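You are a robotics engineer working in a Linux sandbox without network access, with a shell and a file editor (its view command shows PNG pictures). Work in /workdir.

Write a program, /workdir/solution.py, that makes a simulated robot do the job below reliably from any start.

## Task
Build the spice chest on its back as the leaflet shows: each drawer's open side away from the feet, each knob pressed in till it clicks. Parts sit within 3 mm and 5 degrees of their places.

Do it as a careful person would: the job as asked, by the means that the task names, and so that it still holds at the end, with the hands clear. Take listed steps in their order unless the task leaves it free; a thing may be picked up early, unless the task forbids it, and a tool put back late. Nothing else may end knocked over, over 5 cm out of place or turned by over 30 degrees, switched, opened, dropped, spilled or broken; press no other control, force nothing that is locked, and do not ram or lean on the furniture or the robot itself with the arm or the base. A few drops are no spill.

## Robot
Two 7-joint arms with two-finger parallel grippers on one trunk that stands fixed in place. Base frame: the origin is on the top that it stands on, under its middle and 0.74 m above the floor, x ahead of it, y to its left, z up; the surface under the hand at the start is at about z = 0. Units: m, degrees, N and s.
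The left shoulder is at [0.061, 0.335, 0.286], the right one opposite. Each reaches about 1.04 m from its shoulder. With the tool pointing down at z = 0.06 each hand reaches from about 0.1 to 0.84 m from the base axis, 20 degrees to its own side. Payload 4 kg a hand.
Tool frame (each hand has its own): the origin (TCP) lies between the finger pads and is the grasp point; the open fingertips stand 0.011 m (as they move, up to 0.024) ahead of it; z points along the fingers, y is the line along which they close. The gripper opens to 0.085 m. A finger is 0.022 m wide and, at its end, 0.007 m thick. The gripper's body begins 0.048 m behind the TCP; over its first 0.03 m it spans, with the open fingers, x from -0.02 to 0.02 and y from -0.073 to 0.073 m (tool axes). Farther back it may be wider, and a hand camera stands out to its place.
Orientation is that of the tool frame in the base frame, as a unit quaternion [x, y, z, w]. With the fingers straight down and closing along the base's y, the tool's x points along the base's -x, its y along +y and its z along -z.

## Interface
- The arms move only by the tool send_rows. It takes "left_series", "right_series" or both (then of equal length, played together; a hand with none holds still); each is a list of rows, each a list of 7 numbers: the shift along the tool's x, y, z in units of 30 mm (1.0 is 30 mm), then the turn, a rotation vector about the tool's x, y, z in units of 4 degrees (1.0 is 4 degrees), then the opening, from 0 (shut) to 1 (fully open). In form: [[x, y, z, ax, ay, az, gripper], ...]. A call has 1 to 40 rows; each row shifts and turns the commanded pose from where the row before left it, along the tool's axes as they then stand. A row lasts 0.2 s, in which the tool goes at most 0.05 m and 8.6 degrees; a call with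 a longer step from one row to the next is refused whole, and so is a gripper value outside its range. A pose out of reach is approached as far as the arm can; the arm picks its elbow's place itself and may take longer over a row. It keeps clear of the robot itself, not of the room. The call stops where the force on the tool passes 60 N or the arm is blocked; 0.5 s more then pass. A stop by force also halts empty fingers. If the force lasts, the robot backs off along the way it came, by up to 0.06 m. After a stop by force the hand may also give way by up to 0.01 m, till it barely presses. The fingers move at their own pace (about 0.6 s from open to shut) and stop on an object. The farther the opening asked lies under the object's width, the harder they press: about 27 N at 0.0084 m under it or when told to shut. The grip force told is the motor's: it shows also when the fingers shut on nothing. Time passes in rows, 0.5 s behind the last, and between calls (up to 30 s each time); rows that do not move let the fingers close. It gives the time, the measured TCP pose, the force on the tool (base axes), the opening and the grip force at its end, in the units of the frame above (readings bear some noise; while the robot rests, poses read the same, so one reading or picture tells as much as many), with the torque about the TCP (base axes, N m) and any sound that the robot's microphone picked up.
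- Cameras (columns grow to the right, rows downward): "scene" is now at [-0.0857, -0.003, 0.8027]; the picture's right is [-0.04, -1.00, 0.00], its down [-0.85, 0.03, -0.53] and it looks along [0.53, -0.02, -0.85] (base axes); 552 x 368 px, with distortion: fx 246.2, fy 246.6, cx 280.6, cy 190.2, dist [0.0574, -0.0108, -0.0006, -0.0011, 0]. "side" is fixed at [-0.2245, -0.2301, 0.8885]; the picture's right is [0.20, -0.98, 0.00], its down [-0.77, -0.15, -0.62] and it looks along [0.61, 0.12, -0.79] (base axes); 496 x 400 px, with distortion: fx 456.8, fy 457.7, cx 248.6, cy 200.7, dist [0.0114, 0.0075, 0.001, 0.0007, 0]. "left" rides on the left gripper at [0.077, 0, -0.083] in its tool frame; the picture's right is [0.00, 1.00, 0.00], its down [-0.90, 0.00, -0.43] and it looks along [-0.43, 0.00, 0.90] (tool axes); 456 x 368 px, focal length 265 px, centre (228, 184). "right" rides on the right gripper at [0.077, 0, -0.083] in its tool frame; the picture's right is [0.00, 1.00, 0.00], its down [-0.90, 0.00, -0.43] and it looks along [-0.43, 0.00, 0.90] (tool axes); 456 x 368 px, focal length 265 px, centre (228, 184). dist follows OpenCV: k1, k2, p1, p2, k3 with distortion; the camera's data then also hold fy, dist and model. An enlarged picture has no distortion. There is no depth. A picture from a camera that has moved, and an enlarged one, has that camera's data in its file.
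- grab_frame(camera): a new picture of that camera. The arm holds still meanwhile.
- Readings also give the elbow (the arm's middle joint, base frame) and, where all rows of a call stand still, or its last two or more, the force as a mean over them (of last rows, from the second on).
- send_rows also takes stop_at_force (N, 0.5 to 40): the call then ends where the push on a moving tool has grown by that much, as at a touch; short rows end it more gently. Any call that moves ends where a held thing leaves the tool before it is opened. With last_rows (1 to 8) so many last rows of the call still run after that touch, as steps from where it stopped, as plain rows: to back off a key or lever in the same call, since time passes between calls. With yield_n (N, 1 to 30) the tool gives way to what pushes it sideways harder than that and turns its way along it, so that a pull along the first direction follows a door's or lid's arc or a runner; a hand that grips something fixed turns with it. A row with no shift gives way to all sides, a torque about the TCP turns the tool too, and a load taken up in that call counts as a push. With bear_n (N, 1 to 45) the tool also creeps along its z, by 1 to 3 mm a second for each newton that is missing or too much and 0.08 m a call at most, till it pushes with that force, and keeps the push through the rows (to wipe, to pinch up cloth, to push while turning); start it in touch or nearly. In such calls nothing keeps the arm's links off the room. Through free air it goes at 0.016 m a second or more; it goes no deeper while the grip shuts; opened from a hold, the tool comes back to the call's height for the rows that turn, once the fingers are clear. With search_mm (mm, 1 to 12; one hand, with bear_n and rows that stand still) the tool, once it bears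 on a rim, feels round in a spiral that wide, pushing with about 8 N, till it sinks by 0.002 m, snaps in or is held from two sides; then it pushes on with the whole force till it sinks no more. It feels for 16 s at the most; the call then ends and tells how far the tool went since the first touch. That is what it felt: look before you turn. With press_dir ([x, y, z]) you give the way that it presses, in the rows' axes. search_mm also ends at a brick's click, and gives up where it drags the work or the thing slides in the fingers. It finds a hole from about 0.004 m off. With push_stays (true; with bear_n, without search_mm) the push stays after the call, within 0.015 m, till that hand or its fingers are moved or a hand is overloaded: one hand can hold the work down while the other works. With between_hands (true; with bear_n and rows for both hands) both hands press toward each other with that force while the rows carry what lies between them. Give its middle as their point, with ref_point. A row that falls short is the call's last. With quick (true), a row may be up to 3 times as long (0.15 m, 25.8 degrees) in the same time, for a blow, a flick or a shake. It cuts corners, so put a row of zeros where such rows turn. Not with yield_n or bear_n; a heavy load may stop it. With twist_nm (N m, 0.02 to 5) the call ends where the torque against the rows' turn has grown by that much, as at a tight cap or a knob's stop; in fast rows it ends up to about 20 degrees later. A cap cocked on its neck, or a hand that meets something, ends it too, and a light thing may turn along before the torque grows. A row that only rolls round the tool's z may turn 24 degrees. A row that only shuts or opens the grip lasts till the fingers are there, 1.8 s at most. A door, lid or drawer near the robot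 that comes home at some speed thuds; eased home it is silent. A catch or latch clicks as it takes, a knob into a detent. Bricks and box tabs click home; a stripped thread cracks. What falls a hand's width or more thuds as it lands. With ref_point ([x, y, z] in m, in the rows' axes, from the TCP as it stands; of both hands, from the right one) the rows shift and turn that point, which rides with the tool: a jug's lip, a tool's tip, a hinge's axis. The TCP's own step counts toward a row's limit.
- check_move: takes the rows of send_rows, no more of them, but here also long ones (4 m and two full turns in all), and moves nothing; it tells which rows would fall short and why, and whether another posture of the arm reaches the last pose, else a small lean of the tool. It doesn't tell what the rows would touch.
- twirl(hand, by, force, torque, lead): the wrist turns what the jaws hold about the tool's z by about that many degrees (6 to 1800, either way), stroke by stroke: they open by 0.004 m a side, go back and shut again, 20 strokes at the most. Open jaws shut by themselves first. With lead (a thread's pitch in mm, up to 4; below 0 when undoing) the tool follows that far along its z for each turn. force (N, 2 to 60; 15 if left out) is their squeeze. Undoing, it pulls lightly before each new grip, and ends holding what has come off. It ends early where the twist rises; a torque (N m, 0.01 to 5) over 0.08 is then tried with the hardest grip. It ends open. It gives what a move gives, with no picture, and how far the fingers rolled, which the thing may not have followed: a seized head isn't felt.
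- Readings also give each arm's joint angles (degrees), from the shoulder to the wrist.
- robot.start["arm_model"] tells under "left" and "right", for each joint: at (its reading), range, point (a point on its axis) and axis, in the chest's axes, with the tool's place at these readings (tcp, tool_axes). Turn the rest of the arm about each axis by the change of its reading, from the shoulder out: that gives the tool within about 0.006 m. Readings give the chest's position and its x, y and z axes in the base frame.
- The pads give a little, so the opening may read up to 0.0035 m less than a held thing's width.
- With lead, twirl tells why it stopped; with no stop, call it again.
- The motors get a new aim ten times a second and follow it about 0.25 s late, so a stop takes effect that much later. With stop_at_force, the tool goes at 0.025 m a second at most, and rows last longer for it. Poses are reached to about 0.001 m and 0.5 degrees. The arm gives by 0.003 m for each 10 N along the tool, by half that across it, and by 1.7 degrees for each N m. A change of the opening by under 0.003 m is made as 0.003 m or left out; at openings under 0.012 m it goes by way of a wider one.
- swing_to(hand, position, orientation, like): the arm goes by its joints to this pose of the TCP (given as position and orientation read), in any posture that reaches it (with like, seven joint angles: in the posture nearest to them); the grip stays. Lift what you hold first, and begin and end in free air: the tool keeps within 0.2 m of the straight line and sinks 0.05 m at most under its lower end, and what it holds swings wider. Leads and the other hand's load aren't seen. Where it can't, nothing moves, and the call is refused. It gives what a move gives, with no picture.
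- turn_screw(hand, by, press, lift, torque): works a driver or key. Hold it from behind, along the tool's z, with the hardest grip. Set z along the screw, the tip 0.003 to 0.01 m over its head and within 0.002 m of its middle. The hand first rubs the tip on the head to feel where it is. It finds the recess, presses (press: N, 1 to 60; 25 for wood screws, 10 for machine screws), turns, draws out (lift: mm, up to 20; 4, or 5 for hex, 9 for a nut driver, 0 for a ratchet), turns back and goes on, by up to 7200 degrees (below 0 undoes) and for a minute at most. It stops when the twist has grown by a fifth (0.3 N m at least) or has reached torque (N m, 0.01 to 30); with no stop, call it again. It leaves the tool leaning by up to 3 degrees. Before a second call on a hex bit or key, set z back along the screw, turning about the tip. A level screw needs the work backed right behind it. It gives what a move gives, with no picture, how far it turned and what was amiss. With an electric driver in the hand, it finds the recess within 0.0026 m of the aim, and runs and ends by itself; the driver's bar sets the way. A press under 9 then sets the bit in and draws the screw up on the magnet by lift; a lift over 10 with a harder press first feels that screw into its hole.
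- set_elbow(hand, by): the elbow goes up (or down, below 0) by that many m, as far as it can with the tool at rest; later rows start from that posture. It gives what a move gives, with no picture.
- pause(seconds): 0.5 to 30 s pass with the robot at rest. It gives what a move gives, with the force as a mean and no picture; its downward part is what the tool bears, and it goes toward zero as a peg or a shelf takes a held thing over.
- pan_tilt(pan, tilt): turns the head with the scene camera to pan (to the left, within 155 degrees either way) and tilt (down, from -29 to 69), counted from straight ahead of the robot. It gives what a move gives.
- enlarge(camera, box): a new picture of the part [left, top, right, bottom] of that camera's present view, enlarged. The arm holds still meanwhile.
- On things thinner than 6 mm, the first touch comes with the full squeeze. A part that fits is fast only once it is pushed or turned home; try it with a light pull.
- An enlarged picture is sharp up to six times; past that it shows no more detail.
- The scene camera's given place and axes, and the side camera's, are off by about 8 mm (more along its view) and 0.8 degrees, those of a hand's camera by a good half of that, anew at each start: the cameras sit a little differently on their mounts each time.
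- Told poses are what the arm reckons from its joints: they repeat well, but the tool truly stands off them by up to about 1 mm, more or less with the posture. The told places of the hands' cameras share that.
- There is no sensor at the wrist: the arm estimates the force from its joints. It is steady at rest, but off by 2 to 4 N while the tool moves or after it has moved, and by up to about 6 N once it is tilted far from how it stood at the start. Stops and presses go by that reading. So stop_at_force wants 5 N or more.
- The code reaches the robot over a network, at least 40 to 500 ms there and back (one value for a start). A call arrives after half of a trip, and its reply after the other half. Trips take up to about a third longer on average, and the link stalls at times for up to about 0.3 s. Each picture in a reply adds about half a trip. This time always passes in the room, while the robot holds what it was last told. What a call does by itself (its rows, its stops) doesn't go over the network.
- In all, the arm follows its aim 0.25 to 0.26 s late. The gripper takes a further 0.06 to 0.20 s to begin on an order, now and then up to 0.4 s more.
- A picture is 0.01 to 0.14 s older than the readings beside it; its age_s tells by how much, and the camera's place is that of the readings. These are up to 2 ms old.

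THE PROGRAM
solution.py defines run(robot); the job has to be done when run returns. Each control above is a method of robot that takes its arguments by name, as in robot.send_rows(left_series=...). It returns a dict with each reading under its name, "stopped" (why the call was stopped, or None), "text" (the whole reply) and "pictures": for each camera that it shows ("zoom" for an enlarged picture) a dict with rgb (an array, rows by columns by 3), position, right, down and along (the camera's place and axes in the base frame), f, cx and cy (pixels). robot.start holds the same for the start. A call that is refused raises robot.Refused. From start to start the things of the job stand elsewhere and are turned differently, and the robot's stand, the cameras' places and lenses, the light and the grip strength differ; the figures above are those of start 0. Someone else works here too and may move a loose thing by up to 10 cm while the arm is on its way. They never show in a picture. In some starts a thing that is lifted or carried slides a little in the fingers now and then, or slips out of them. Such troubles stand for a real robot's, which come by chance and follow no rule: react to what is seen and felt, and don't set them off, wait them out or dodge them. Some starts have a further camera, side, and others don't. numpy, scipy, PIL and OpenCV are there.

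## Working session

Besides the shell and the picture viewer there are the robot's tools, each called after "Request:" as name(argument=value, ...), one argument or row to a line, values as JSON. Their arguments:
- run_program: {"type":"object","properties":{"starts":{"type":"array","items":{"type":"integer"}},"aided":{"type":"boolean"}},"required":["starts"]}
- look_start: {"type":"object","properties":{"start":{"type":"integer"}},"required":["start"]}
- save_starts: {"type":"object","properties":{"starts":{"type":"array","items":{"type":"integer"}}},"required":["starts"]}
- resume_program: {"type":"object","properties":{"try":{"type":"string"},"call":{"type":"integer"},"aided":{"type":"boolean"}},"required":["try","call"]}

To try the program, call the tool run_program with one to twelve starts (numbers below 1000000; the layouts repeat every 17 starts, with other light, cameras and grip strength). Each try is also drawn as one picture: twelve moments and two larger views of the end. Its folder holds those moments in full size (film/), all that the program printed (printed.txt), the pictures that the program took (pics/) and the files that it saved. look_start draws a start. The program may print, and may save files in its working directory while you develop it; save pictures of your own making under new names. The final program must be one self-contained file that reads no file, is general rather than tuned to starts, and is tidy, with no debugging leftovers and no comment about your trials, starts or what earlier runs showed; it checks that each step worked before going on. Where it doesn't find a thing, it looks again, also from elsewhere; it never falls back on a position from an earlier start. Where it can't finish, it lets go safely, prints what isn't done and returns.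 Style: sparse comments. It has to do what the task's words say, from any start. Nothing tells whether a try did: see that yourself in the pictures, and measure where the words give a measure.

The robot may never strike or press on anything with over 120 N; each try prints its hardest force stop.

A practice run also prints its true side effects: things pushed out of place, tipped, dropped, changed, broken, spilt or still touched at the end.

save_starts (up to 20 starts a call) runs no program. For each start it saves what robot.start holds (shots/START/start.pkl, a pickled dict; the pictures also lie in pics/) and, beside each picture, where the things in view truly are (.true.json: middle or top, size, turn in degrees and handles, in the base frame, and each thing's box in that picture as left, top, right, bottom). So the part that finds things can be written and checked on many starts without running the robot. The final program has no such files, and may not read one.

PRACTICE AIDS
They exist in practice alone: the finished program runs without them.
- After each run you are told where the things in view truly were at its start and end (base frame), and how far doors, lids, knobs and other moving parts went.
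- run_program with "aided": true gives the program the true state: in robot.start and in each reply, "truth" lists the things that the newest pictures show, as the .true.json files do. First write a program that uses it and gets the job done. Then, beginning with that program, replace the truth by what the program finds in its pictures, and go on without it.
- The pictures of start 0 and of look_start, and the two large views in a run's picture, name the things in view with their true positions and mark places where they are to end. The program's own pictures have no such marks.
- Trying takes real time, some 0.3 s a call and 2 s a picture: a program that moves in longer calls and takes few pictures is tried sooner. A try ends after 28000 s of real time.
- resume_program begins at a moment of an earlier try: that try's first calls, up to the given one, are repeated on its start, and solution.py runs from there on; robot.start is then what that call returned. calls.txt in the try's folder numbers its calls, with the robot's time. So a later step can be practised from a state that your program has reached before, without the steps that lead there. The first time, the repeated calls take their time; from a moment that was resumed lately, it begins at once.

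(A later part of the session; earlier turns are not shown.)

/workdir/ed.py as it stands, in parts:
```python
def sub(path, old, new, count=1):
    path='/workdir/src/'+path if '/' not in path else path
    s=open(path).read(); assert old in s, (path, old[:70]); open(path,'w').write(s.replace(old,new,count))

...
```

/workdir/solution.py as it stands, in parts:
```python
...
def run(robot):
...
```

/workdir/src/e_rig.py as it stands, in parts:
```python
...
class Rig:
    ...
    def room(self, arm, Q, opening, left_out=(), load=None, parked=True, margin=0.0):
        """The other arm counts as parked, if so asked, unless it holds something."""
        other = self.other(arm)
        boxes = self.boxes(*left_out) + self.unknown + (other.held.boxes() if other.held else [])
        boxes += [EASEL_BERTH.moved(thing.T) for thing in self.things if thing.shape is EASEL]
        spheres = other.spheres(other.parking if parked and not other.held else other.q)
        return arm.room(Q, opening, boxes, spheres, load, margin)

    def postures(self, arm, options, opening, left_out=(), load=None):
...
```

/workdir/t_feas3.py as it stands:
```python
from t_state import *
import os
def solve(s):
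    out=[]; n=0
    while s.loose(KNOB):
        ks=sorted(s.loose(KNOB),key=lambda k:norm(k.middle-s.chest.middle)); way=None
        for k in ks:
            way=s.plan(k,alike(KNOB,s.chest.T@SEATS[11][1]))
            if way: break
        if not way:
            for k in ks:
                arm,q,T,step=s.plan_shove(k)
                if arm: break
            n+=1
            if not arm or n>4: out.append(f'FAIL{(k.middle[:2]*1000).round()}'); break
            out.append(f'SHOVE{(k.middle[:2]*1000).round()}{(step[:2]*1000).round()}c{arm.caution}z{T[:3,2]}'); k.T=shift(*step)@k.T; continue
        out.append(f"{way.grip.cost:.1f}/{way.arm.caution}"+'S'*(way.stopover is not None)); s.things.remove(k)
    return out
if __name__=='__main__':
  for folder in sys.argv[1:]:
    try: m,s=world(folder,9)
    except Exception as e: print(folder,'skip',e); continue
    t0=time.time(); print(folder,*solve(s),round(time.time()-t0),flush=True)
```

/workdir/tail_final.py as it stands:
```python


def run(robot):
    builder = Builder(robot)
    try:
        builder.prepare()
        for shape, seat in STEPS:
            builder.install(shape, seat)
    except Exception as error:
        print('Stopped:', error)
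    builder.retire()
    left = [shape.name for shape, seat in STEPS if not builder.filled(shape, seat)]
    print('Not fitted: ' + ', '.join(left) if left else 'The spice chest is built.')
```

```bash
cd /workdir && export OPENBLAS_NUM_THREADS=1 && PYTHONPATH=. python3 - <<'E'
from ed import *
sub('e_rig.py',"""        return arm.room(Q, opening, boxes, spheres, load, margin)
""","""        return np.concatenate([arm.room(Q[i:i + 1000], opening, boxes, spheres, load, margin) for i in range(0, len(Q), 1000)])
""")
E
./build.sh tail_dev.py; /usr/bin/time -v python3 t_feas3.py 039_start62 2>&1 | grep -E "start62|Maximum res"; cat src/a_geom.py; sed -n 1,60p src/b_shapes.py; sed -n 100,195p src/b_shapes.py
```

```text
"""Builds the spice chest: shelves, dividers, drawers and knobs, in the leaflet's order."""
import collections
import contextlib
import functools
import itertools

import cv2
import numpy as np
from scipy.spatial.transform import Rotation

norm = np.linalg.norm
LOG = lambda *a: None  #dev


class Trouble(Exception):
    """A step did not work out."""


class NoWay(Trouble):
    """An arm did not get where it should."""


class NotFound(Trouble):
    """A part was looked for everywhere."""


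# ---------------------------------------------------------------- poses

def rigid(R=np.eye(3), t=(0, 0, 0)):
    T = np.eye(4)
    T[:3, :3], T[:3, 3] = R, t
    return T


def shift(x=0.0, y=0.0, z=0.0):
    return rigid(t=(x, y, z))


def twist(v):
    return rigid(cv2.Rodrigues(np.array(v[3:], float))[0], v[:3])


def rigids(rotations, places):
    T = np.tile(np.eye(4), (len(places), 1, 1))
    T[:, :3, :3], T[:, :3, 3] = rotations.as_matrix(), places
    return T


def untwist(T):
    return np.r_[T[:3, 3], Rotation.from_matrix(T[:3, :3]).as_rotvec()]


def spin(axis, degrees):
    return twist(np.eye(6)[3 + 'xyz'.index(axis)] * np.radians(degrees))


def flat(x, y, yaw=0.0, z=0.0):
    return shift(x, y, z) @ spin('z', yaw)


def inv(T):
    return rigid(T[:3, :3].T, -T[:3, :3].T @ T[:3, 3])


def apply(T, X):
    return np.asarray(X, float) @ T[:3, :3].T + T[:3, 3]


def apply_each(poses, X):
    return X @ poses[:, :3, :3].swapaxes(1, 2) + poses[:, None, :3, 3]


def unit(v):
    return v / np.maximum(norm(v, axis=-1, keepdims=True), 1e-12)


def heading(v):
    return float(np.degrees(np.arctan2(v[1], v[0])))


def gap(A, B):
    v = untwist(inv(A) @ B)
    return norm(v[:3]), np.degrees(norm(v[3:]))


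def blend(A, B, share):
    return A @ twist(untwist(inv(A) @ B) * share)


def line(A, B, step=0.015, turn=5.0):
    distance, angle = gap(A, B)
    n = int(np.ceil(max(distance / step, angle / turn, 1)))
    return [blend(A, B, (i + 1) / n) for i in range(n)]


def raised(T, height):
    return shift(z=height) @ T


def facing(yaw, pitch=0.0, roll=0.0):
    """Fingers down; a positive pitch swings them forward and the hand camera low."""
    return spin('z', yaw) @ spin('x', roll) @ spin('y', 180 - pitch)


class Box:
    def __init__(self, T, half):
        self.T, self.half = T, np.array(half, float)

    @staticmethod
    def between(low, high):
        low, high = np.array(low, float), np.array(high, float)
        return Box(shift(*(low + high) / 2), abs(high - low) / 2)

    def moved(self, T):
        return Box(T @ self.T, self.half)

    def corners(self, grow=0.0):
        return apply(self.T, np.array(list(itertools.product((-1, 1), repeat=3))) * (self.half + grow))

    def distance(self, X):
        d = abs(apply(inv(self.T), X)) - self.half
        return norm(np.maximum(d, 0), axis=-1) + np.minimum(d.max(-1), 0)

    def cross(self, eye, X, grow=0.0):
        """The share of the way from the eye to each point at which it enters the box, and through which face."""
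        eye = apply(inv(self.T), eye)
        d = apply(inv(self.T), X) - eye
        d[abs(d) < 1e-9] = 1e-9
        a, b = (-self.half - grow - eye) / d, (self.half + grow - eye) / d
        enter, leave = np.minimum(a, b), np.maximum(a, b).min(-1)
        return np.where((enter.max(-1) < leave) & (leave > 0), enter.max(-1), np.inf), enter.argmax(-1)

    def hides(self, eye, X, grow=-0.0003):
        return self.cross(eye, X, grow)[0] < 1


# ---------------------------------------------------------------- the kit
# A part's frame: origin under its middle, x along it, y toward its open or grooved side.

DEPTH = 0.080
FLOOR = 0.006
RIM = FLOOR + DEPTH
HOLE_RADIUS = 0.0041
PEG = 0.009
STEM = 0.016
LEAN = spin('y', -60)


def chain(*points):
    return list(zip(points[:-1], points[1:]))


def mirrored(segments):
    return segments + [tuple((-x, y, z) for x, y, z in ends) for ends in segments]


def rectangle(a, b, z):
    return chain((-a, -b, z), (a, -b, z), (a, b, z), (-a, b, z), (-a, -b, z))


def posts(a, b, low, high):
    return [((x, y, low), (x, y, high)) for x in (-a, a) for y in (-b, b)]


class Shape:
    """Solid boxes for collisions and sight lines, and sampled edges for fitting to pictures."""

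    def __init__(self, name, colour, boxes, segments, step=0.003, holes=()):
        self.name, self.colour, self.boxes, self.holes = name, colour, boxes, holes
        corners = np.concatenate([box.corners() for box in boxes])
        self.bounds = Box.between(corners.min(0), corners.max(0))
        self.half = self.bounds.half
        points, tangents = [], []
        for a, b in np.array(segments, float):
            n = max(4, int(norm(b - a) / step))
            points.append(a + np.linspace(0.1, 0.9, n)[:, None] * (b - a))
            tangents.append(np.tile(unit(b - a), (n, 1)))
        angle = np.linspace(0, 2 * np.pi, 20 if segments else 60, endpoint=False)
        ring = np.stack([np.cos(angle), np.sin(angle), 0 * angle], 1)
        for x in holes:
            points.append(ring * HOLE_RADIUS + (x, 0, DEPTH))
            tangents.append(np.cross((0, 0, 1), ring))
        self.points, self.tangents = np.concatenate(points), np.concatenate(tangents)

    def edges(self, eye):
        seen = ~np.any([box.hides(eye, self.points, -0.0012) for box in self.boxes], axis=0)
        return self.points[seen], self.tangents[seen]

    def skin(self, step=0.025):
        axes = [np.linspace(-h, h, int(2 * h / step) + 2) for h in self.half]
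        grid = np.array(list(itertools.product(*axes)))
        return apply(self.bounds.T, grid[(abs(grid) > self.half - 1e-9).any(1)])


class Turned(Shape):
class Board(Shape):
    """A board's rim is bevelled, so the line that shows depends on where it is seen from."""
    BEVEL = (0.001, 0.0023)

    def __init__(self, name, length, grooves=0):
        a, b = length / 2, 0.004
        super().__init__(name, 'red', [Box.between((-a, -b, 0), (a, b, DEPTH))], posts(a, b, 0.002, DEPTH - 0.002))
        self.grooves = grooves

    def edges(self, eye):
        points, tangents = ([each] for each in super().edges(eye))
        inset, drop = self.BEVEL
        for out, along in ((0, 1), (1, 0)):
            places = np.linspace(-1, 1, 60 if self.grooves and out else 12) * (self.half[along] - 0.002)
            places = places[abs(places) > 0.006 * bool(self.grooves and out)]
            for side, end in itertools.product((-1, 1), repeat=2):
                beside, beyond = side * eye[out] - self.half[out], end * (eye[2] - DEPTH / 2) - DEPTH / 2
                if beyond > 0 or beside > -0.05 * beyond:
                    outer = (beside < 0) == (beside * drop + beyond * inset > 0)
                    X = np.full((len(places), 3), DEPTH / 2 + end * (DEPTH / 2 - drop * outer))
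                    X[:, out], X[:, along] = side * (self.half[out] - inset * (not outer)), places
                    points.append(X)
                    tangents.append(np.tile(np.eye(3)[along], (len(X), 1)))
        return np.concatenate(points), np.concatenate(tangents)


class Drawer(Shape):
    def __init__(self, name, length, height, holes):
        a, b, top = length / 2, height / 2, DEPTH - 0.001
        segments = rectangle(a, b, top) + rectangle(a, b, DEPTH - 0.012) + posts(a, b, 0.008, top)
        super().__init__(name, 'pale', [Box.between((-a, -b, 0), (a, b, DEPTH))], segments, holes=holes)
        self.flanks = np.c_[np.sign(self.points[:, :2]) * (abs(self.points[:, :2]) > self.half[:2] - 1e-6),
                            self.points[:, 2] > top - 1e-6]
        self.front = self.skin(0.008) * (0.8, 0.8, 1)
        self.front = self.front[self.front[:, 2] > top]

    def edges(self, eye):
        seen = (unit(eye - self.points) * self.flanks).max(1) > 0.03
        return self.points[seen], self.tangents[seen]


def slab(name, a, b, height):
    return Shape(name, 'green', [Box.between((-a, -b, 0), (a, b, height))], rectangle(a, b, height - 0.0005))


def carcass():
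    a, outer, low, high, crown, plinth = 0.0828, 0.0949, -0.0693, 0.0784, 0.094, 0.0895
    walls = [((a, -0.0814, 0), (outer, 0.09, RIM)), ((-outer, -0.0814, 0), (-a, 0.09, RIM)),
             ((-outer, -0.0814, 0), (outer, low, RIM)), ((-outer, high, 0), (outer, 0.09, RIM)),
             ((-outer, -0.0814, 0), (outer, 0.09, FLOOR)), ((-0.102, 0.092, 0), (0.102, 0.1014, crown)),
             ((-0.099, -0.0894, 0), (0.099, -0.0814, plinth)), ((0.063, -0.1014, 0), (0.097, -0.0894, plinth)),
             ((-0.097, -0.1014, 0), (-0.063, -0.0894, plinth))]
    segments = chain((0, low, RIM), (a, low, RIM), (a, -0.019, RIM))
    segments += chain((a, 0.044, RIM), (a, high, RIM), (0.005, high, RIM))
    segments += chain((0, -0.0894, plinth), (0.058, -0.0894, plinth), (0.065, -0.1014, plinth),
                      (0.096, -0.1014, plinth), (0.0991, -0.0894, plinth))
    segments += [((a, -0.008, RIM), (a, 0.033, RIM)), ((0, -0.0894, 0), (0.058, -0.0894, 0))]
    segments += [((outer, -0.08, z), (outer, 0.088, z)) for z in (0, RIM)]
    segments += [((0, 0.1014, z), (0.104, 0.1014, z)) for z in (0, crown)]
    return Shape('carcass', 'red', [Box.between(*wall) for wall in walls], mirrored(segments), step=0.004)


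def easel():
    """The leaflet on its stand: origin in the middle of its lower edge, leaning back toward +x."""
    length, a = 0.302, 0.212
    sheet = Box.between((0, -a, -0.004), (length, a, 0)).moved(LEAN)
    outline = chain(*apply(LEAN, [(0, -a, 0), (0, a, 0), (length, a, 0), (length, -a, 0), (0, -a, 0)]))
    return Shape('leaflet', None, [sheet, Box.between((0, -a, 0), (0.16, a, 0.004))], outline, step=0.012)


CARCASS, EASEL, KNOB, PINCHED_KNOB = carcass(), easel(), Turned(), Turned(widest=0.009)
EASEL_BERTH = Box.between((0.1, -0.232, -0.03), (0.322, 0.232, 0.014)).moved(LEAN)
HOLE = Shape('hole', None, [Box.between((-0.006, -0.006, DEPTH - 0.004), (0.006, 0.006, DEPTH))], [], holes=(0,))
RACK, BLOCK = slab('rack', 0.0915, 0.057, 0.02), slab('knob block', 0.072, 0.034, 0.0175)
SINGLE_SHELF, DOUBLE_SHELF = Board('single groove shelf', 0.173, 1), Board('double groove shelf', 0.173, 2)
WIDE_DIVIDER, NARROW_DIVIDER = Board('wide divider', 0.048), Board('narrow divider', 0.040)
LONG_DRAWER = Drawer('long drawer', 0.1646, 0.051, (-0.0433, 0.0433))
DEEP_DRAWER = Drawer('deep drawer', 0.078, 0.043, (0,))
SHALLOW_DRAWER = Drawer('shallow drawer', 0.078, 0.035, (0,))
BOARDS = (SINGLE_SHELF, DOUBLE_SHELF, WIDE_DIVIDER, NARROW_DIVIDER)
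DRAWERS = (LONG_DRAWER, DEEP_DRAWER, SHALLOW_DRAWER)

# The leaflet's steps: each part and its place in the carcass, whose feet lie toward -y.
STEPS = [(SINGLE_SHELF, flat(0, -0.0134, 0, FLOOR)), (DOUBLE_SHELF, flat(0, 0.0385, 0, FLOOR)),
         (WIDE_DIVIDER, flat(0, 0.0124, 90, FLOOR)), (NARROW_DIVIDER, flat(0, 0.0604, 90, FLOOR)),
         (LONG_DRAWER, flat(0, -0.0434, 0, FLOOR)),
         (DEEP_DRAWER, flat(-0.0434, 0.0126, 0, FLOOR)), (DEEP_DRAWER, flat(0.0434, 0.0126, 0, FLOOR)),
         (SHALLOW_DRAWER, flat(-0.0434, 0.0605, 0, FLOOR)), (SHALLOW_DRAWER, flat(0.0434, 0.0605, 0, FLOOR))]
STEPS += [(KNOB, seat @ shift(x, 0, DEPTH + STEM)) for shape, seat in STEPS for x in shape.holes]
KIT = collections.Counter(shape for shape, _ in STEPS)


def lying(x, y, yaw, level=0.0):
    """A knob on its side, its peg pointing along yaw."""
    return flat(x, y, yaw, level + 0.0104) @ spin('y', -78)
```

```bash
cd /workdir && export OPENBLAS_NUM_THREADS=1 && python3 - <<'E'
import subprocess,resource
print(subprocess.run('python3 t_feas3.py 039_start62',shell=True,capture_output=True,text=True).stdout, resource.getrusage(resource.RUSAGE_CHILDREN).ru_maxrss/1e3)
E
python3 final.py && python3 -c "import solution" && grep -n "LOG\|\.log(\|#dev\|open(\|print(" solution.py | grep -v "self.open(\|def open\|np.log"; cp solution.py final_042.py
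```

```text
039_start62 2.1/1.0 6.9/0.15S 0.0/1.0 0.8/1.0 2.1/1.0 SHOVE[ 158. -160.][ -0. -65.]c1.0z[ 0. -0. -1.] 5.3/1.0S 34
 255.328
2506 lines; longest 135
2502:        print('Stopped:', error)
2505:    print('Not fitted: ' + ', '.join(left) if left else 'The spice chest is built.')
```

Request:
run_program(
  starts=[71,73,74,75,76,78,80,81,82,96],
)

```text
start 71: the program ran to its end; ended at 1334 s after 659 calls; force stops 0; side effects: none; picture: runs/042_start71/film.png
truly, at the start (base frame, m): spice chest carcass middle [0.274, 0.23, 0.047], turned -81.0 degrees; single groove shelf middle [0.399, 0.493, 0.046], turned -88.0 degrees; double groove shelf middle [0.441, 0.495, 0.046], turned -88.0 degrees; wide divider middle [0.355, 0.537, 0.046], turned -88.0 degrees; narrow divider middle [0.359, 0.447, 0.046], turned -88.0 degrees; long drawer box middle [0.17, -0.063, 0.04], turned 67.0 degrees; deep drawer box middle [0.47, 0.196, 0.04], turned -33.0 degrees; deep drawer box middle [0.288, -0.186, 0.04], turned 142.0 degrees; shallow drawer box middle [0.366, -0.01, 0.04], turned -45.0 degrees; shallow drawer box middle [0.473, -0.078, 0.04], turned 26.0 degrees; turned walnut knob middle [0.133, 0.541, 0.008], turned 136.0 degrees; turned walnut knob middle [0.184, 0.597, 0.008], turned -83.0 degrees; turned walnut knob middle [0.205, 0.392, 0.008], turned 132.0 degrees; turned walnut knob middle [0.306, 0.627, 0.008], turned 25.0 degrees; turned walnut knob middle [0.457, 0.368, 0.008], turned -27.0 degrees; turned walnut knob middle [0.126, 0.238, 0.008], turned -109.0 degrees
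truly, at the end (base frame, m): spice chest carcass middle [0.274, 0.23, 0.047], turned -81.0 degrees; single groove shelf middle [0.261, 0.228, 0.046], turned -81.0 degrees; double groove shelf middle [0.312, 0.236, 0.046], turned -81.0 degrees; wide divider middle [0.287, 0.231, 0.046], turned 9.0 degrees; narrow divider middle [0.334, 0.239, 0.046], turned 9.0 degrees; long drawer box middle [0.232, 0.223, 0.046], turned -81.0 degrees; deep drawer box middle [0.28, 0.274, 0.046], turned -81.0 degrees; deep drawer box middle [0.294, 0.188, 0.046], turned -81.0 degrees; shallow drawer box middle [0.328, 0.282, 0.046], turned -81.0 degrees; shallow drawer box middle [0.341, 0.196, 0.046], turned -81.0 degrees; turned walnut knob middle [0.294, 0.188, 0.093], turned -53.0 degrees; turned walnut knob middle [0.328, 0.282, 0.093], turned -21.0 degrees; turned walnut knob middle [0.238, 0.18, 0.093], turned 24.0 degrees; turned walnut knob middle [0.341, 0.196, 0.093], turned -27.0 degrees; turned walnut knob middle [0.28, 0.274, 0.093], turned -35.0 degrees; turned walnut knob middle [0.225, 0.266, 0.093], turned -35.0 degrees
The spice chest is built.

start 73: the program ran to its end; ended at 1811 s after 939 calls; force stops 0; side effects: none; picture: runs/042_start73/film.png
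truly, at the start (base frame, m): spice chest carcass middle [0.275, 0.141, 0.047], turned 178.0 degrees; single groove shelf middle [0.393, 0.458, 0.046], turned -104.0 degrees; double groove shelf middle [0.434, 0.448, 0.046], turned -104.0 degrees; wide divider middle [0.363, 0.511, 0.046], turned -104.0 degrees; narrow divider middle [0.342, 0.424, 0.046], turned -104.0 degrees; long drawer box middle [0.116, -0.021, 0.04], turned -96.0 degrees; deep drawer box middle [0.367, -0.04, 0.04], turned 152.0 degrees; deep drawer box middle [0.45, -0.191, 0.04], turned 145.0 degrees; shallow drawer box middle [0.244, -0.17, 0.04], turned -93.0 degrees; shallow drawer box middle [0.428, 0.144, 0.04], turned -111.0 degrees; turned walnut knob middle [0.359, 0.625, 0.008], turned 62.0 degrees; turned walnut knob middle [0.1, 0.162, 0.008], turned 140.0 degrees; turned walnut knob middle [0.456, 0.307, 0.008], turned 177.0 degrees; turned walnut knob middle [0.135, 0.55, 0.008], turned 62.0 degrees; turned walnut knob middle [0.226, 0.597, 0.008], turned 114.0 degrees; turned walnut knob middle [0.129, 0.576, 0.008], turned -99.0 degrees
truly, at the end (base frame, m): spice chest carcass middle [0.275, 0.14, 0.047], turned 178.0 degrees; single groove shelf middle [0.276, 0.154, 0.046], turned 178.0 degrees; double groove shelf middle [0.274, 0.102, 0.046], turned -2.0 degrees; wide divider middle [0.275, 0.128, 0.046], turned -92.0 degrees; narrow divider middle [0.273, 0.08, 0.046], turned -92.0 degrees; long drawer box middle [0.276, 0.184, 0.046], turned 178.0 degrees; deep drawer box middle [0.318, 0.126, 0.046], turned 178.0 degrees; deep drawer box middle [0.232, 0.129, 0.046], turned 178.0 degrees; shallow drawer box middle [0.23, 0.081, 0.046], turned 178.0 degrees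; shallow drawer box middle [0.318, 0.079, 0.046], turned 179.0 degrees; turned walnut knob middle [0.23, 0.081, 0.093], turned -77.0 degrees; turned walnut knob middle [0.233, 0.185, 0.093], turned -61.0 degrees; turned walnut knob middle [0.32, 0.182, 0.093], turned -107.0 degrees; turned walnut knob middle [0.318, 0.126, 0.093], turned -1.0 degrees; turned walnut knob middle [0.318, 0.079, 0.093], turned -57.0 degrees; turned walnut knob middle [0.232, 0.129, 0.093], turned -61.0 degrees
The spice chest is built.

start 74: the program ran to its end; ended at 1385 s after 682 calls; force stops 0; side effects: none; picture: runs/042_start74/film.png
truly, at the start (base frame, m): spice chest carcass middle [0.315, -0.019, 0.047], turned 9.0 degrees; single groove shelf middle [0.27, 0.228, 0.046], turned -87.0 degrees; double groove shelf middle [0.312, 0.23, 0.046], turned -87.0 degrees; wide divider middle [0.226, 0.271, 0.046], turned -87.0 degrees; narrow divider middle [0.23, 0.181, 0.046], turned -87.0 degrees; long drawer box middle [0.101, -0.001, 0.04], turned 86.0 degrees; deep drawer box middle [0.285, -0.277, 0.04], turned 51.0 degrees; deep drawer box middle [0.132, -0.158, 0.04], turned -125.0 degrees; shallow drawer box middle [-0.066, -0.137, 0.04], turned 62.0 degrees; shallow drawer box middle [0.468, -0.301, 0.04], turned 8.0 degrees; turned walnut knob middle [0.423, 0.186, 0.008], turned -84.0 degrees; turned walnut knob middle [0.093, 0.203, 0.008], turned -7.0 degrees; turned walnut knob middle [0.135, 0.339, 0.008], turned 38.0 degrees; turned walnut knob middle [0.385, 0.324, 0.008], turned 71.0 degrees; turned walnut knob middle [0.078, 0.144, 0.008], turned -73.0 degrees; turned walnut knob middle [0.368, 0.194, 0.008], turned -147.0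 degrees
truly, at the end (base frame, m): spice chest carcass middle [0.315, -0.019, 0.047], turned 9.0 degrees; single groove shelf middle [0.318, -0.033, 0.046], turned 9.0 degrees; double groove shelf middle [0.309, 0.019, 0.046], turned 9.0 degrees; wide divider middle [0.314, -0.008, 0.046], turned -81.0 degrees; narrow divider middle [0.306, 0.04, 0.046], turned 100.0 degrees; long drawer box middle [0.323, -0.062, 0.046], turned 9.0 degrees; deep drawer box middle [0.356, 0.0, 0.046], turned 9.0 degrees; deep drawer box middle [0.271, -0.015, 0.046], turned 9.0 degrees; shallow drawer box middle [0.264, 0.033, 0.046], turned 9.0 degrees; shallow drawer box middle [0.349, 0.047, 0.046], turned 9.0 degrees; turned walnut knob middle [0.366, -0.055, 0.093], turned 25.0 degrees; turned walnut knob middle [0.264, 0.033, 0.093], turned -65.0 degrees; turned walnut knob middle [0.349, 0.047, 0.093], turned 84.0 degrees; turned walnut knob middle [0.356, 0.0, 0.093], turned -68.0 degrees; turned walnut knob middle [0.271, -0.015, 0.093], turned -81.0 degrees; turned walnut knob middle [0.28, -0.069, 0.093], turned -79.0 degrees
The spice chest is built.

start 75: the program ran to its end; ended at 1313 s after 653 calls; force stops 0; side effects: none; picture: runs/042_start75/film.png
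truly, at the start (base frame, m): spice chest carcass middle [0.314, -0.033, 0.047], turned -96.0 degrees; single groove shelf middle [0.343, 0.199, 0.046], turned -80.0 degrees; double groove shelf middle [0.384, 0.207, 0.046], turned -80.0 degrees; wide divider middle [0.294, 0.237, 0.046], turned -80.0 degrees; narrow divider middle [0.309, 0.148, 0.046], turned -80.0 degrees; long drawer box middle [0.511, -0.359, 0.04], turned 116.0 degrees; deep drawer box middle [0.2, -0.193, 0.04], turned 14.0 degrees; deep drawer box middle [0.365, -0.196, 0.04], turned 11.0 degrees; shallow drawer box middle [0.39, -0.315, 0.04], turned -95.0 degrees; shallow drawer box middle [0.322, -0.405, 0.04], turned 98.0 degrees; turned walnut knob middle [0.133, 0.302, 0.008], turned 130.0 degrees; turned walnut knob middle [0.479, 0.132, 0.008], turned -10.0 degrees; turned walnut knob middle [0.104, 0.015, 0.008], turned 158.0 degrees; turned walnut knob middle [0.446, 0.163, 0.008], turned -177.0 degrees; turned walnut knob middle [0.149, 0.228, 0.008], turned 68.0 degrees; turned walnut knob middle [0.106, 0.192, 0.008], turned -154.0 degrees
truly, at the end (base frame, m): spice chest carcass middle [0.315, -0.033, 0.047], turned -96.0 degrees; single groove shelf middle [0.301, -0.032, 0.046], turned -96.0 degrees; double groove shelf middle [0.353, -0.037, 0.046], turned -96.0 degrees; wide divider middle [0.327, -0.035, 0.046], turned -6.0 degrees; narrow divider middle [0.375, -0.04, 0.046], turned -6.0 degrees; long drawer box middle [0.272, -0.028, 0.046], turned -96.0 degrees; deep drawer box middle [0.323, -0.078, 0.046], turned -96.0 degrees; deep drawer box middle [0.332, 0.008, 0.046], turned -96.0 degrees; shallow drawer box middle [0.379, 0.004, 0.046], turned -96.0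 degrees; shallow drawer box middle [0.37, -0.083, 0.046], turned -96.0 degrees; turned walnut knob middle [0.37, -0.083, 0.093], turned -95.0 degrees; turned walnut knob middle [0.268, -0.072, 0.093], turned -67.0 degrees; turned walnut knob middle [0.277, 0.015, 0.093], turned 72.0 degrees; turned walnut knob middle [0.332, 0.008, 0.093], turned -68.0 degrees; turned walnut knob middle [0.379, 0.004, 0.093], turned -6.0 degrees; turned walnut knob middle [0.323, -0.078, 0.093], turned -66.0 degrees
The spice chest is built.

start 76: the program ran to its end; ended at 1359 s after 577 calls; force stops 0; side effects: none; picture: runs/042_start76/film.png
truly, at the start (base frame, m): spice chest carcass middle [0.295, -0.07, 0.047], turned -90.0 degrees; single groove shelf middle [0.329, 0.237, 0.046], turned -85.0 degrees; double groove shelf middle [0.371, 0.24, 0.046], turned -85.0 degrees; wide divider middle [0.283, 0.278, 0.046], turned -85.0 degrees; narrow divider middle [0.291, 0.188, 0.046], turned -85.0 degrees; long drawer box middle [0.058, -0.167, 0.04], turned -138.0 degrees; deep drawer box middle [0.28, -0.252, 0.04], turned -86.0 degrees; deep drawer box middle [0.44, -0.365, 0.04], turned -32.0 degrees; shallow drawer box middle [0.451, 0.017, 0.04], turned 107.0 degrees; shallow drawer box middle [0.465, -0.103, 0.04], turned -92.0 degrees; turned walnut knob middle [0.421, 0.106, 0.008], turned -130.0 degrees; turned walnut knob middle [0.427, 0.242, 0.008], turned -152.0 degrees; turned walnut knob middle [0.227, 0.31, 0.008], turned 53.0 degrees; turned walnut knob middle [0.187, 0.298, 0.008], turned -143.0 degrees; turned walnut knob middle [0.085, -0.018, 0.008], turned -136.0 degrees; turned walnut knob middle [0.158, 0.003,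 0.008], turned 68.0 degrees
truly, at the end (base frame, m): spice chest carcass middle [0.295, -0.069, 0.047], turned -90.0 degrees; single groove shelf middle [0.281, -0.069, 0.046], turned -90.0 degrees; double groove shelf middle [0.334, -0.069, 0.046], turned -90.0 degrees; wide divider middle [0.307, -0.069, 0.046], turned 0.0 degrees; narrow divider middle [0.356, -0.069, 0.046], turned 0.0 degrees; long drawer box middle [0.252, -0.068, 0.046], turned -90.0 degrees; deep drawer box middle [0.308, -0.025, 0.046], turned -90.0 degrees; deep drawer box middle [0.308, -0.112, 0.046], turned -90.0 degrees; shallow drawer box middle [0.356, -0.026, 0.046], turned -90.0 degrees; shallow drawer box middle [0.356, -0.112, 0.046], turned -90.0 degrees; turned walnut knob middle [0.308, -0.025, 0.093], turned 30.0 degrees; turned walnut knob middle [0.308, -0.112, 0.093], turned -91.0 degrees; turned walnut knob middle [0.356, -0.026, 0.093], turned -62.0 degrees; turned walnut knob middle [0.356, -0.112, 0.093], turned -76.0 degrees; turned walnut knob middle [0.251, -0.111, 0.093], turned 30.0 degrees; turned walnut knob middle [0.252, -0.024, 0.093], turned 45.0 degrees
The spice chest is built.

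start 78: the program ran to its end; ended at 1789 s after 852 calls; force stops 0; side effects: none; picture: runs/042_start78/film.png
truly, at the start (base frame, m): spice chest carcass middle [0.293, 0.261, 0.047], turned -4.0 degrees; single groove shelf middle [0.348, 0.53, 0.046], turned -94.0 degrees; double groove shelf middle [0.39, 0.526, 0.046], turned -94.0 degrees; wide divider middle [0.31, 0.578, 0.046], turned -94.0 degrees; narrow divider middle [0.303, 0.488, 0.046], turned -94.0 degrees; long drawer box middle [0.214, -0.136, 0.04], turned 146.0 degrees; deep drawer box middle [0.103, 0.144, 0.04], turned -35.0 degrees; deep drawer box middle [0.24, 0.082, 0.04], turned 174.0 degrees; shallow drawer box middle [0.353, 0.013, 0.04], turned 10.0 degrees; shallow drawer box middle [0.575, -0.085, 0.04], turned 164.0 degrees; turned walnut knob middle [0.131, 0.454, 0.008], turned -70.0 degrees; turned walnut knob middle [0.426, 0.332, 0.008], turned 138.0 degrees; turned walnut knob middle [0.086, 0.211, 0.008], turned -175.0 degrees; turned walnut knob middle [0.458, 0.519, 0.008], turned 22.0 degrees; turned walnut knob middle [0.19, 0.576, 0.008], turned 141.0 degrees; turned walnut knob middle [0.133, 0.281, 0.008], turned 92.0 degrees
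truly, at the end (base frame, m): spice chest carcass middle [0.292, 0.261, 0.047], turned -4.0 degrees; single groove shelf middle [0.291, 0.247, 0.046], turned -4.0 degrees; double groove shelf middle [0.295, 0.299, 0.046], turned -4.0 degrees; wide divider middle [0.293, 0.273, 0.046], turned 86.0 degrees; narrow divider middle [0.296, 0.321, 0.046], turned 86.0 degrees; long drawer box middle [0.29, 0.217, 0.046], turned -4.0 degrees; deep drawer box middle [0.336, 0.271, 0.046], turned -4.0 degrees; deep drawer box middle [0.25, 0.276, 0.046], turned -4.0 degrees; shallow drawer box middle [0.253, 0.324, 0.046], turned -4.0 degrees; shallow drawer box middle [0.34, 0.319, 0.046], turned -4.0 degrees; turned walnut knob middle [0.336, 0.271, 0.093], turned -33.0 degrees; turned walnut knob middle [0.334, 0.215, 0.093], turned -34.0 degrees; turned walnut knob middle [0.25, 0.276, 0.093], turned -178.0 degrees; turned walnut knob middle [0.34, 0.319, 0.093], turned -65.0 degrees; turned walnut knob middle [0.253, 0.324, 0.093], turned -25.0 degrees; turned walnut knob middle [0.247, 0.22, 0.093], turned -49.0 degrees
The spice chest is built.

start 80: the program ran to its end; ended at 1479 s after 683 calls; force stops 0; side effects: none; picture: runs/042_start80/film.png
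truly, at the start (base frame, m): spice chest carcass middle [0.152, 0.15, 0.047], turned -87.0 degrees; single groove shelf middle [0.318, 0.431, 0.046], turned -87.0 degrees; double groove shelf middle [0.36, 0.433, 0.046], turned -87.0 degrees; wide divider middle [0.274, 0.474, 0.046], turned -87.0 degrees; narrow divider middle [0.278, 0.384, 0.046], turned -87.0 degrees; long drawer box middle [0.216, -0.071, 0.04], turned -173.0 degrees; deep drawer box middle [0.368, 0.182, 0.04], turned -29.0 degrees; deep drawer box middle [0.488, -0.248, 0.04], turned -90.0 degrees; shallow drawer box middle [0.377, -0.092, 0.04], turned 151.0 degrees; shallow drawer box middle [0.397, 0.02, 0.04], turned 91.0 degrees; turned walnut knob middle [0.143, 0.368, 0.008], turned 178.0 degrees; turned walnut knob middle [0.427, 0.386, 0.008], turned -106.0 degrees; turned walnut knob middle [0.14, 0.319, 0.008], turned 134.0 degrees; turned walnut knob middle [0.44, 0.263, 0.008], turned 93.0 degrees; turned walnut knob middle [0.406, 0.341, 0.008], turned 149.0 degrees; shelf rack middle [0.318, 0.431, 0.01], turned -87.0 degrees
truly, at the end (base frame, m): spice chest carcass middle [0.153, 0.149, 0.047], turned -87.0 degrees; single groove shelf middle [0.139, 0.148, 0.046], turned -87.0 degrees; double groove shelf middle [0.191, 0.151, 0.046], turned -87.0 degrees; wide divider middle [0.165, 0.15, 0.046], turned -177.0 degrees; narrow divider middle [0.214, 0.152, 0.046], turned -177.0 degrees; long drawer box middle [0.109, 0.146, 0.046], turned -87.0 degrees; deep drawer box middle [0.164, 0.193, 0.046], turned -87.0 degrees; deep drawer box middle [0.167, 0.106, 0.046], turned -87.0 degrees; shallow drawer box middle [0.216, 0.108, 0.046], turned -87.0 degrees; shallow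 drawer box middle [0.211, 0.195, 0.046], turned -87.0 degrees; turned walnut knob middle [0.111, 0.103, 0.093], turned -87.0 degrees; turned walnut knob middle [0.216, 0.108, 0.093], turned -74.0 degrees; turned walnut knob middle [0.107, 0.19, 0.093], turned -88.0 degrees; turned walnut knob middle [0.167, 0.106, 0.093], turned -70.0 degrees; turned walnut knob middle [0.164, 0.193, 0.093], turned -72.0 degrees; turned walnut knob middle [0.211, 0.195, 0.093], turned 16.0 degrees
The spice chest is built.

start 81: the program ran to its end; ended at 1537 s after 680 calls; force stops 0; side effects: none; picture: runs/042_start81/film.png
truly, at the start (base frame, m): spice chest carcass middle [0.279, 0.119, 0.047], turned -91.0 degrees; single groove shelf middle [0.335, 0.4, 0.046], turned -89.0 degrees; double groove shelf middle [0.377, 0.4, 0.046], turned -89.0 degrees; wide divider middle [0.293, 0.444, 0.046], turned -89.0 degrees; narrow divider middle [0.294, 0.354, 0.046], turned -89.0 degrees; long drawer box middle [0.275, -0.247, 0.04], turned -59.0 degrees; deep drawer box middle [0.234, -0.044, 0.04], turned 40.0 degrees; deep drawer box middle [0.478, -0.261, 0.04], turned -16.0 degrees; shallow drawer box middle [0.443, -0.06, 0.04], turned 83.0 degrees; shallow drawer box middle [0.444, 0.056, 0.04], turned -58.0 degrees; turned walnut knob middle [0.444, 0.262, 0.008], turned -55.0 degrees; turned walnut knob middle [0.143, 0.234, 0.008], turned 70.0 degrees; turned walnut knob middle [0.152, 0.518, 0.008], turned -143.0 degrees; turned walnut knob middle [0.377, 0.262, 0.008], turned -61.0 degrees; turned walnut knob middle [0.453, 0.394, 0.008], turned -74.0 degrees; turned walnut knob middle [0.243, 0.482, 0.009], turned -125.0 degrees
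truly, at the end (base frame, m): spice chest carcass middle [0.28, 0.119, 0.047], turned -91.0 degrees; single groove shelf middle [0.266, 0.119, 0.046], turned -91.0 degrees; double groove shelf middle [0.318, 0.118, 0.046], turned -91.0 degrees; wide divider middle [0.292, 0.119, 0.046], turned 0.0 degrees; narrow divider middle [0.34, 0.118, 0.046], turned -1.0 degrees; long drawer box middle [0.236, 0.119, 0.046], turned -91.0 degrees; deep drawer box middle [0.293, 0.163, 0.046], turned -91.0 degrees; deep drawer box middle [0.292, 0.075, 0.046], turned -91.0 degrees; shallow drawer box middle [0.34, 0.074, 0.046], turned -91.0 degrees; shallow drawer box middle [0.34, 0.161, 0.046], turned -91.0 degrees; turned walnut knob middle [0.293, 0.163, 0.093], turned -46.0 degrees; turned walnut knob middle [0.237, 0.163, 0.093], turned 118.0 degrees; turned walnut knob middle [0.34, 0.074, 0.093], turned -61.0 degrees; turned walnut knob middle [0.236, 0.076, 0.093], turned -166.0 degrees; turned walnut knob middle [0.292, 0.075, 0.093], turned -64.0 degrees; turned walnut knob middle [0.34, 0.161, 0.093], turned -48.0 degrees
The spice chest is built.

start 82: the program ran to its end; ended at 1300 s after 647 calls; force stops 0; side effects: none; picture: runs/042_start82/film.png
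truly, at the start (base frame, m): spice chest carcass middle [0.28, 0.235, 0.047], turned -89.0 degrees; single groove shelf middle [0.339, 0.481, 0.046], turned -86.0 degrees; double groove shelf middle [0.381, 0.483, 0.046], turned -86.0 degrees; wide divider middle [0.294, 0.523, 0.046], turned -86.0 degrees; narrow divider middle [0.3, 0.433, 0.046], turned -86.0 degrees; long drawer box middle [0.209, 0.01, 0.04], turned 93.0 degrees; deep drawer box middle [0.301, -0.075, 0.04], turned -44.0 degrees; deep drawer box middle [0.318, -0.219, 0.04], turned 92.0 degrees; shallow drawer box middle [0.456, 0.123, 0.04], turned 54.0 degrees; shallow drawer box middle [0.429, -0.136, 0.04], turned -109.0 degrees; turned walnut knob middle [0.2, 0.386, 0.008], turned -67.0 degrees; turned walnut knob middle [0.127, 0.204, 0.008], turned -59.0 degrees; turned walnut knob middle [0.171, 0.61, 0.008], turned 18.0 degrees; turned walnut knob middle [0.46, 0.389, 0.008], turned 167.0 degrees; turned walnut knob middle [0.075, 0.518, 0.008], turned -179.0 degrees; turned walnut knob middle [0.512, 0.316, 0.008], turned 16.0 degrees
truly, at the end (base frame, m): spice chest carcass middle [0.281, 0.235, 0.047], turned -89.0 degrees; single groove shelf middle [0.267, 0.235, 0.046], turned -89.0 degrees; double groove shelf middle [0.319, 0.235, 0.046], turned -89.0 degrees; wide divider middle [0.293, 0.236, 0.046], turned 0.0 degrees; narrow divider middle [0.341, 0.236, 0.046], turned 0.0 degrees; long drawer box middle [0.237, 0.234, 0.046], turned -89.0 degrees; deep drawer box middle [0.293, 0.279, 0.046], turned -90.0 degrees; deep drawer box middle [0.294, 0.191, 0.046], turned -89.0 degrees; shallow drawer box middle [0.341, 0.279, 0.046], turned -89.0 degrees; shallow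 drawer box middle [0.341, 0.192, 0.046], turned -89.0 degrees; turned walnut knob middle [0.236, 0.278, 0.093], turned -61.0 degrees; turned walnut knob middle [0.237, 0.191, 0.093], turned -59.0 degrees; turned walnut knob middle [0.341, 0.192, 0.093], turned 121.0 degrees; turned walnut knob middle [0.293, 0.279, 0.093], turned -23.0 degrees; turned walnut knob middle [0.341, 0.279, 0.093], turned -29.0 degrees; turned walnut knob middle [0.294, 0.191, 0.093], turned -44.0 degrees
The spice chest is built.

start 96: the program ran to its end; ended at 1482 s after 693 calls; force stops 0; side effects: none; picture: runs/042_start96/film.png
truly, at the start (base frame, m): spice chest carcass middle [0.474, -0.12, 0.047], turned -90.0 degrees; single groove shelf middle [0.241, -0.026, 0.046], turned 3.0 degrees; double groove shelf middle [0.239, 0.016, 0.046], turned 3.0 degrees; wide divider middle [0.199, -0.07, 0.046], turned 3.0 degrees; narrow divider middle [0.289, -0.065, 0.046], turned 3.0 degrees; long drawer box middle [0.667, -0.269, 0.04], turned -107.0 degrees; deep drawer box middle [0.793, -0.153, 0.04], turned -63.0 degrees; deep drawer box middle [0.685, -0.101, 0.04], turned -31.0 degrees; shallow drawer box middle [0.72, 0.037, 0.04], turned 83.0 degrees; shallow drawer box middle [0.866, 0.053, 0.04], turned -104.0 degrees; turned walnut knob middle [0.281, -0.205, 0.008], turned -164.0 degrees; turned walnut knob middle [0.407, 0.079, 0.008], turned -161.0 degrees; turned walnut knob middle [0.558, 0.091, 0.008], turned -32.0 degrees; turned walnut knob middle [0.158, -0.16, 0.008], turned 26.0 degrees; turned walnut knob middle [0.204, -0.24, 0.008], turned -81.0 degrees; turned walnut knob middle [0.182, 0.08, 0.008], turned -1.0 degrees
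truly, at the end (base frame, m): spice chest carcass middle [0.474, -0.12, 0.047], turned -90.0 degrees; single groove shelf middle [0.461, -0.12, 0.046], turned -90.0 degrees; double groove shelf middle [0.513, -0.12, 0.046], turned 90.0 degrees; wide divider middle [0.487, -0.12, 0.046], turned 180.0 degrees; narrow divider middle [0.535, -0.12, 0.046], turned 180.0 degrees; long drawer box middle [0.431, -0.119, 0.046], turned -90.0 degrees; deep drawer box middle [0.487, -0.163, 0.046], turned -90.0 degrees; deep drawer box middle [0.487, -0.077, 0.046], turned -90.0 degrees; shallow drawer box middle [0.535, -0.077, 0.046], turned -90.0 degrees; shallow drawer box middle [0.535, -0.164, 0.046], turned -90.0 degrees; turned walnut knob middle [0.431, -0.162, 0.093], turned 41.0 degrees; turned walnut knob middle [0.431, -0.076, 0.093], turned -135.0 degrees; turned walnut knob middle [0.487, -0.077, 0.093], turned -120.0 degrees; turned walnut knob middle [0.535, -0.164, 0.093], turned 135.0 degrees; turned walnut knob middle [0.487, -0.163, 0.093], turned 30.0 degrees; turned walnut knob middle [0.535, -0.077, 0.093], turned 37.0 degrees
The spice chest is built.
```

```bash
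cd /workdir && ls runs/042_start73 && cut -d' ' -f4- runs/042_start73/calls.txt | sort | uniq -c | sort -rn | head -12; cmp solution.py runs/042_start73/solution.py && echo same; ls runs/042_start73/pics | wc -l
```

```text
calls.txt
film
film.png
pics
printed.txt
solution.py
    674 send_rows
    109 enlarge
     87 grab_frame
     67 swing_to
      1 pause
      1 pan_tilt
same
400
```

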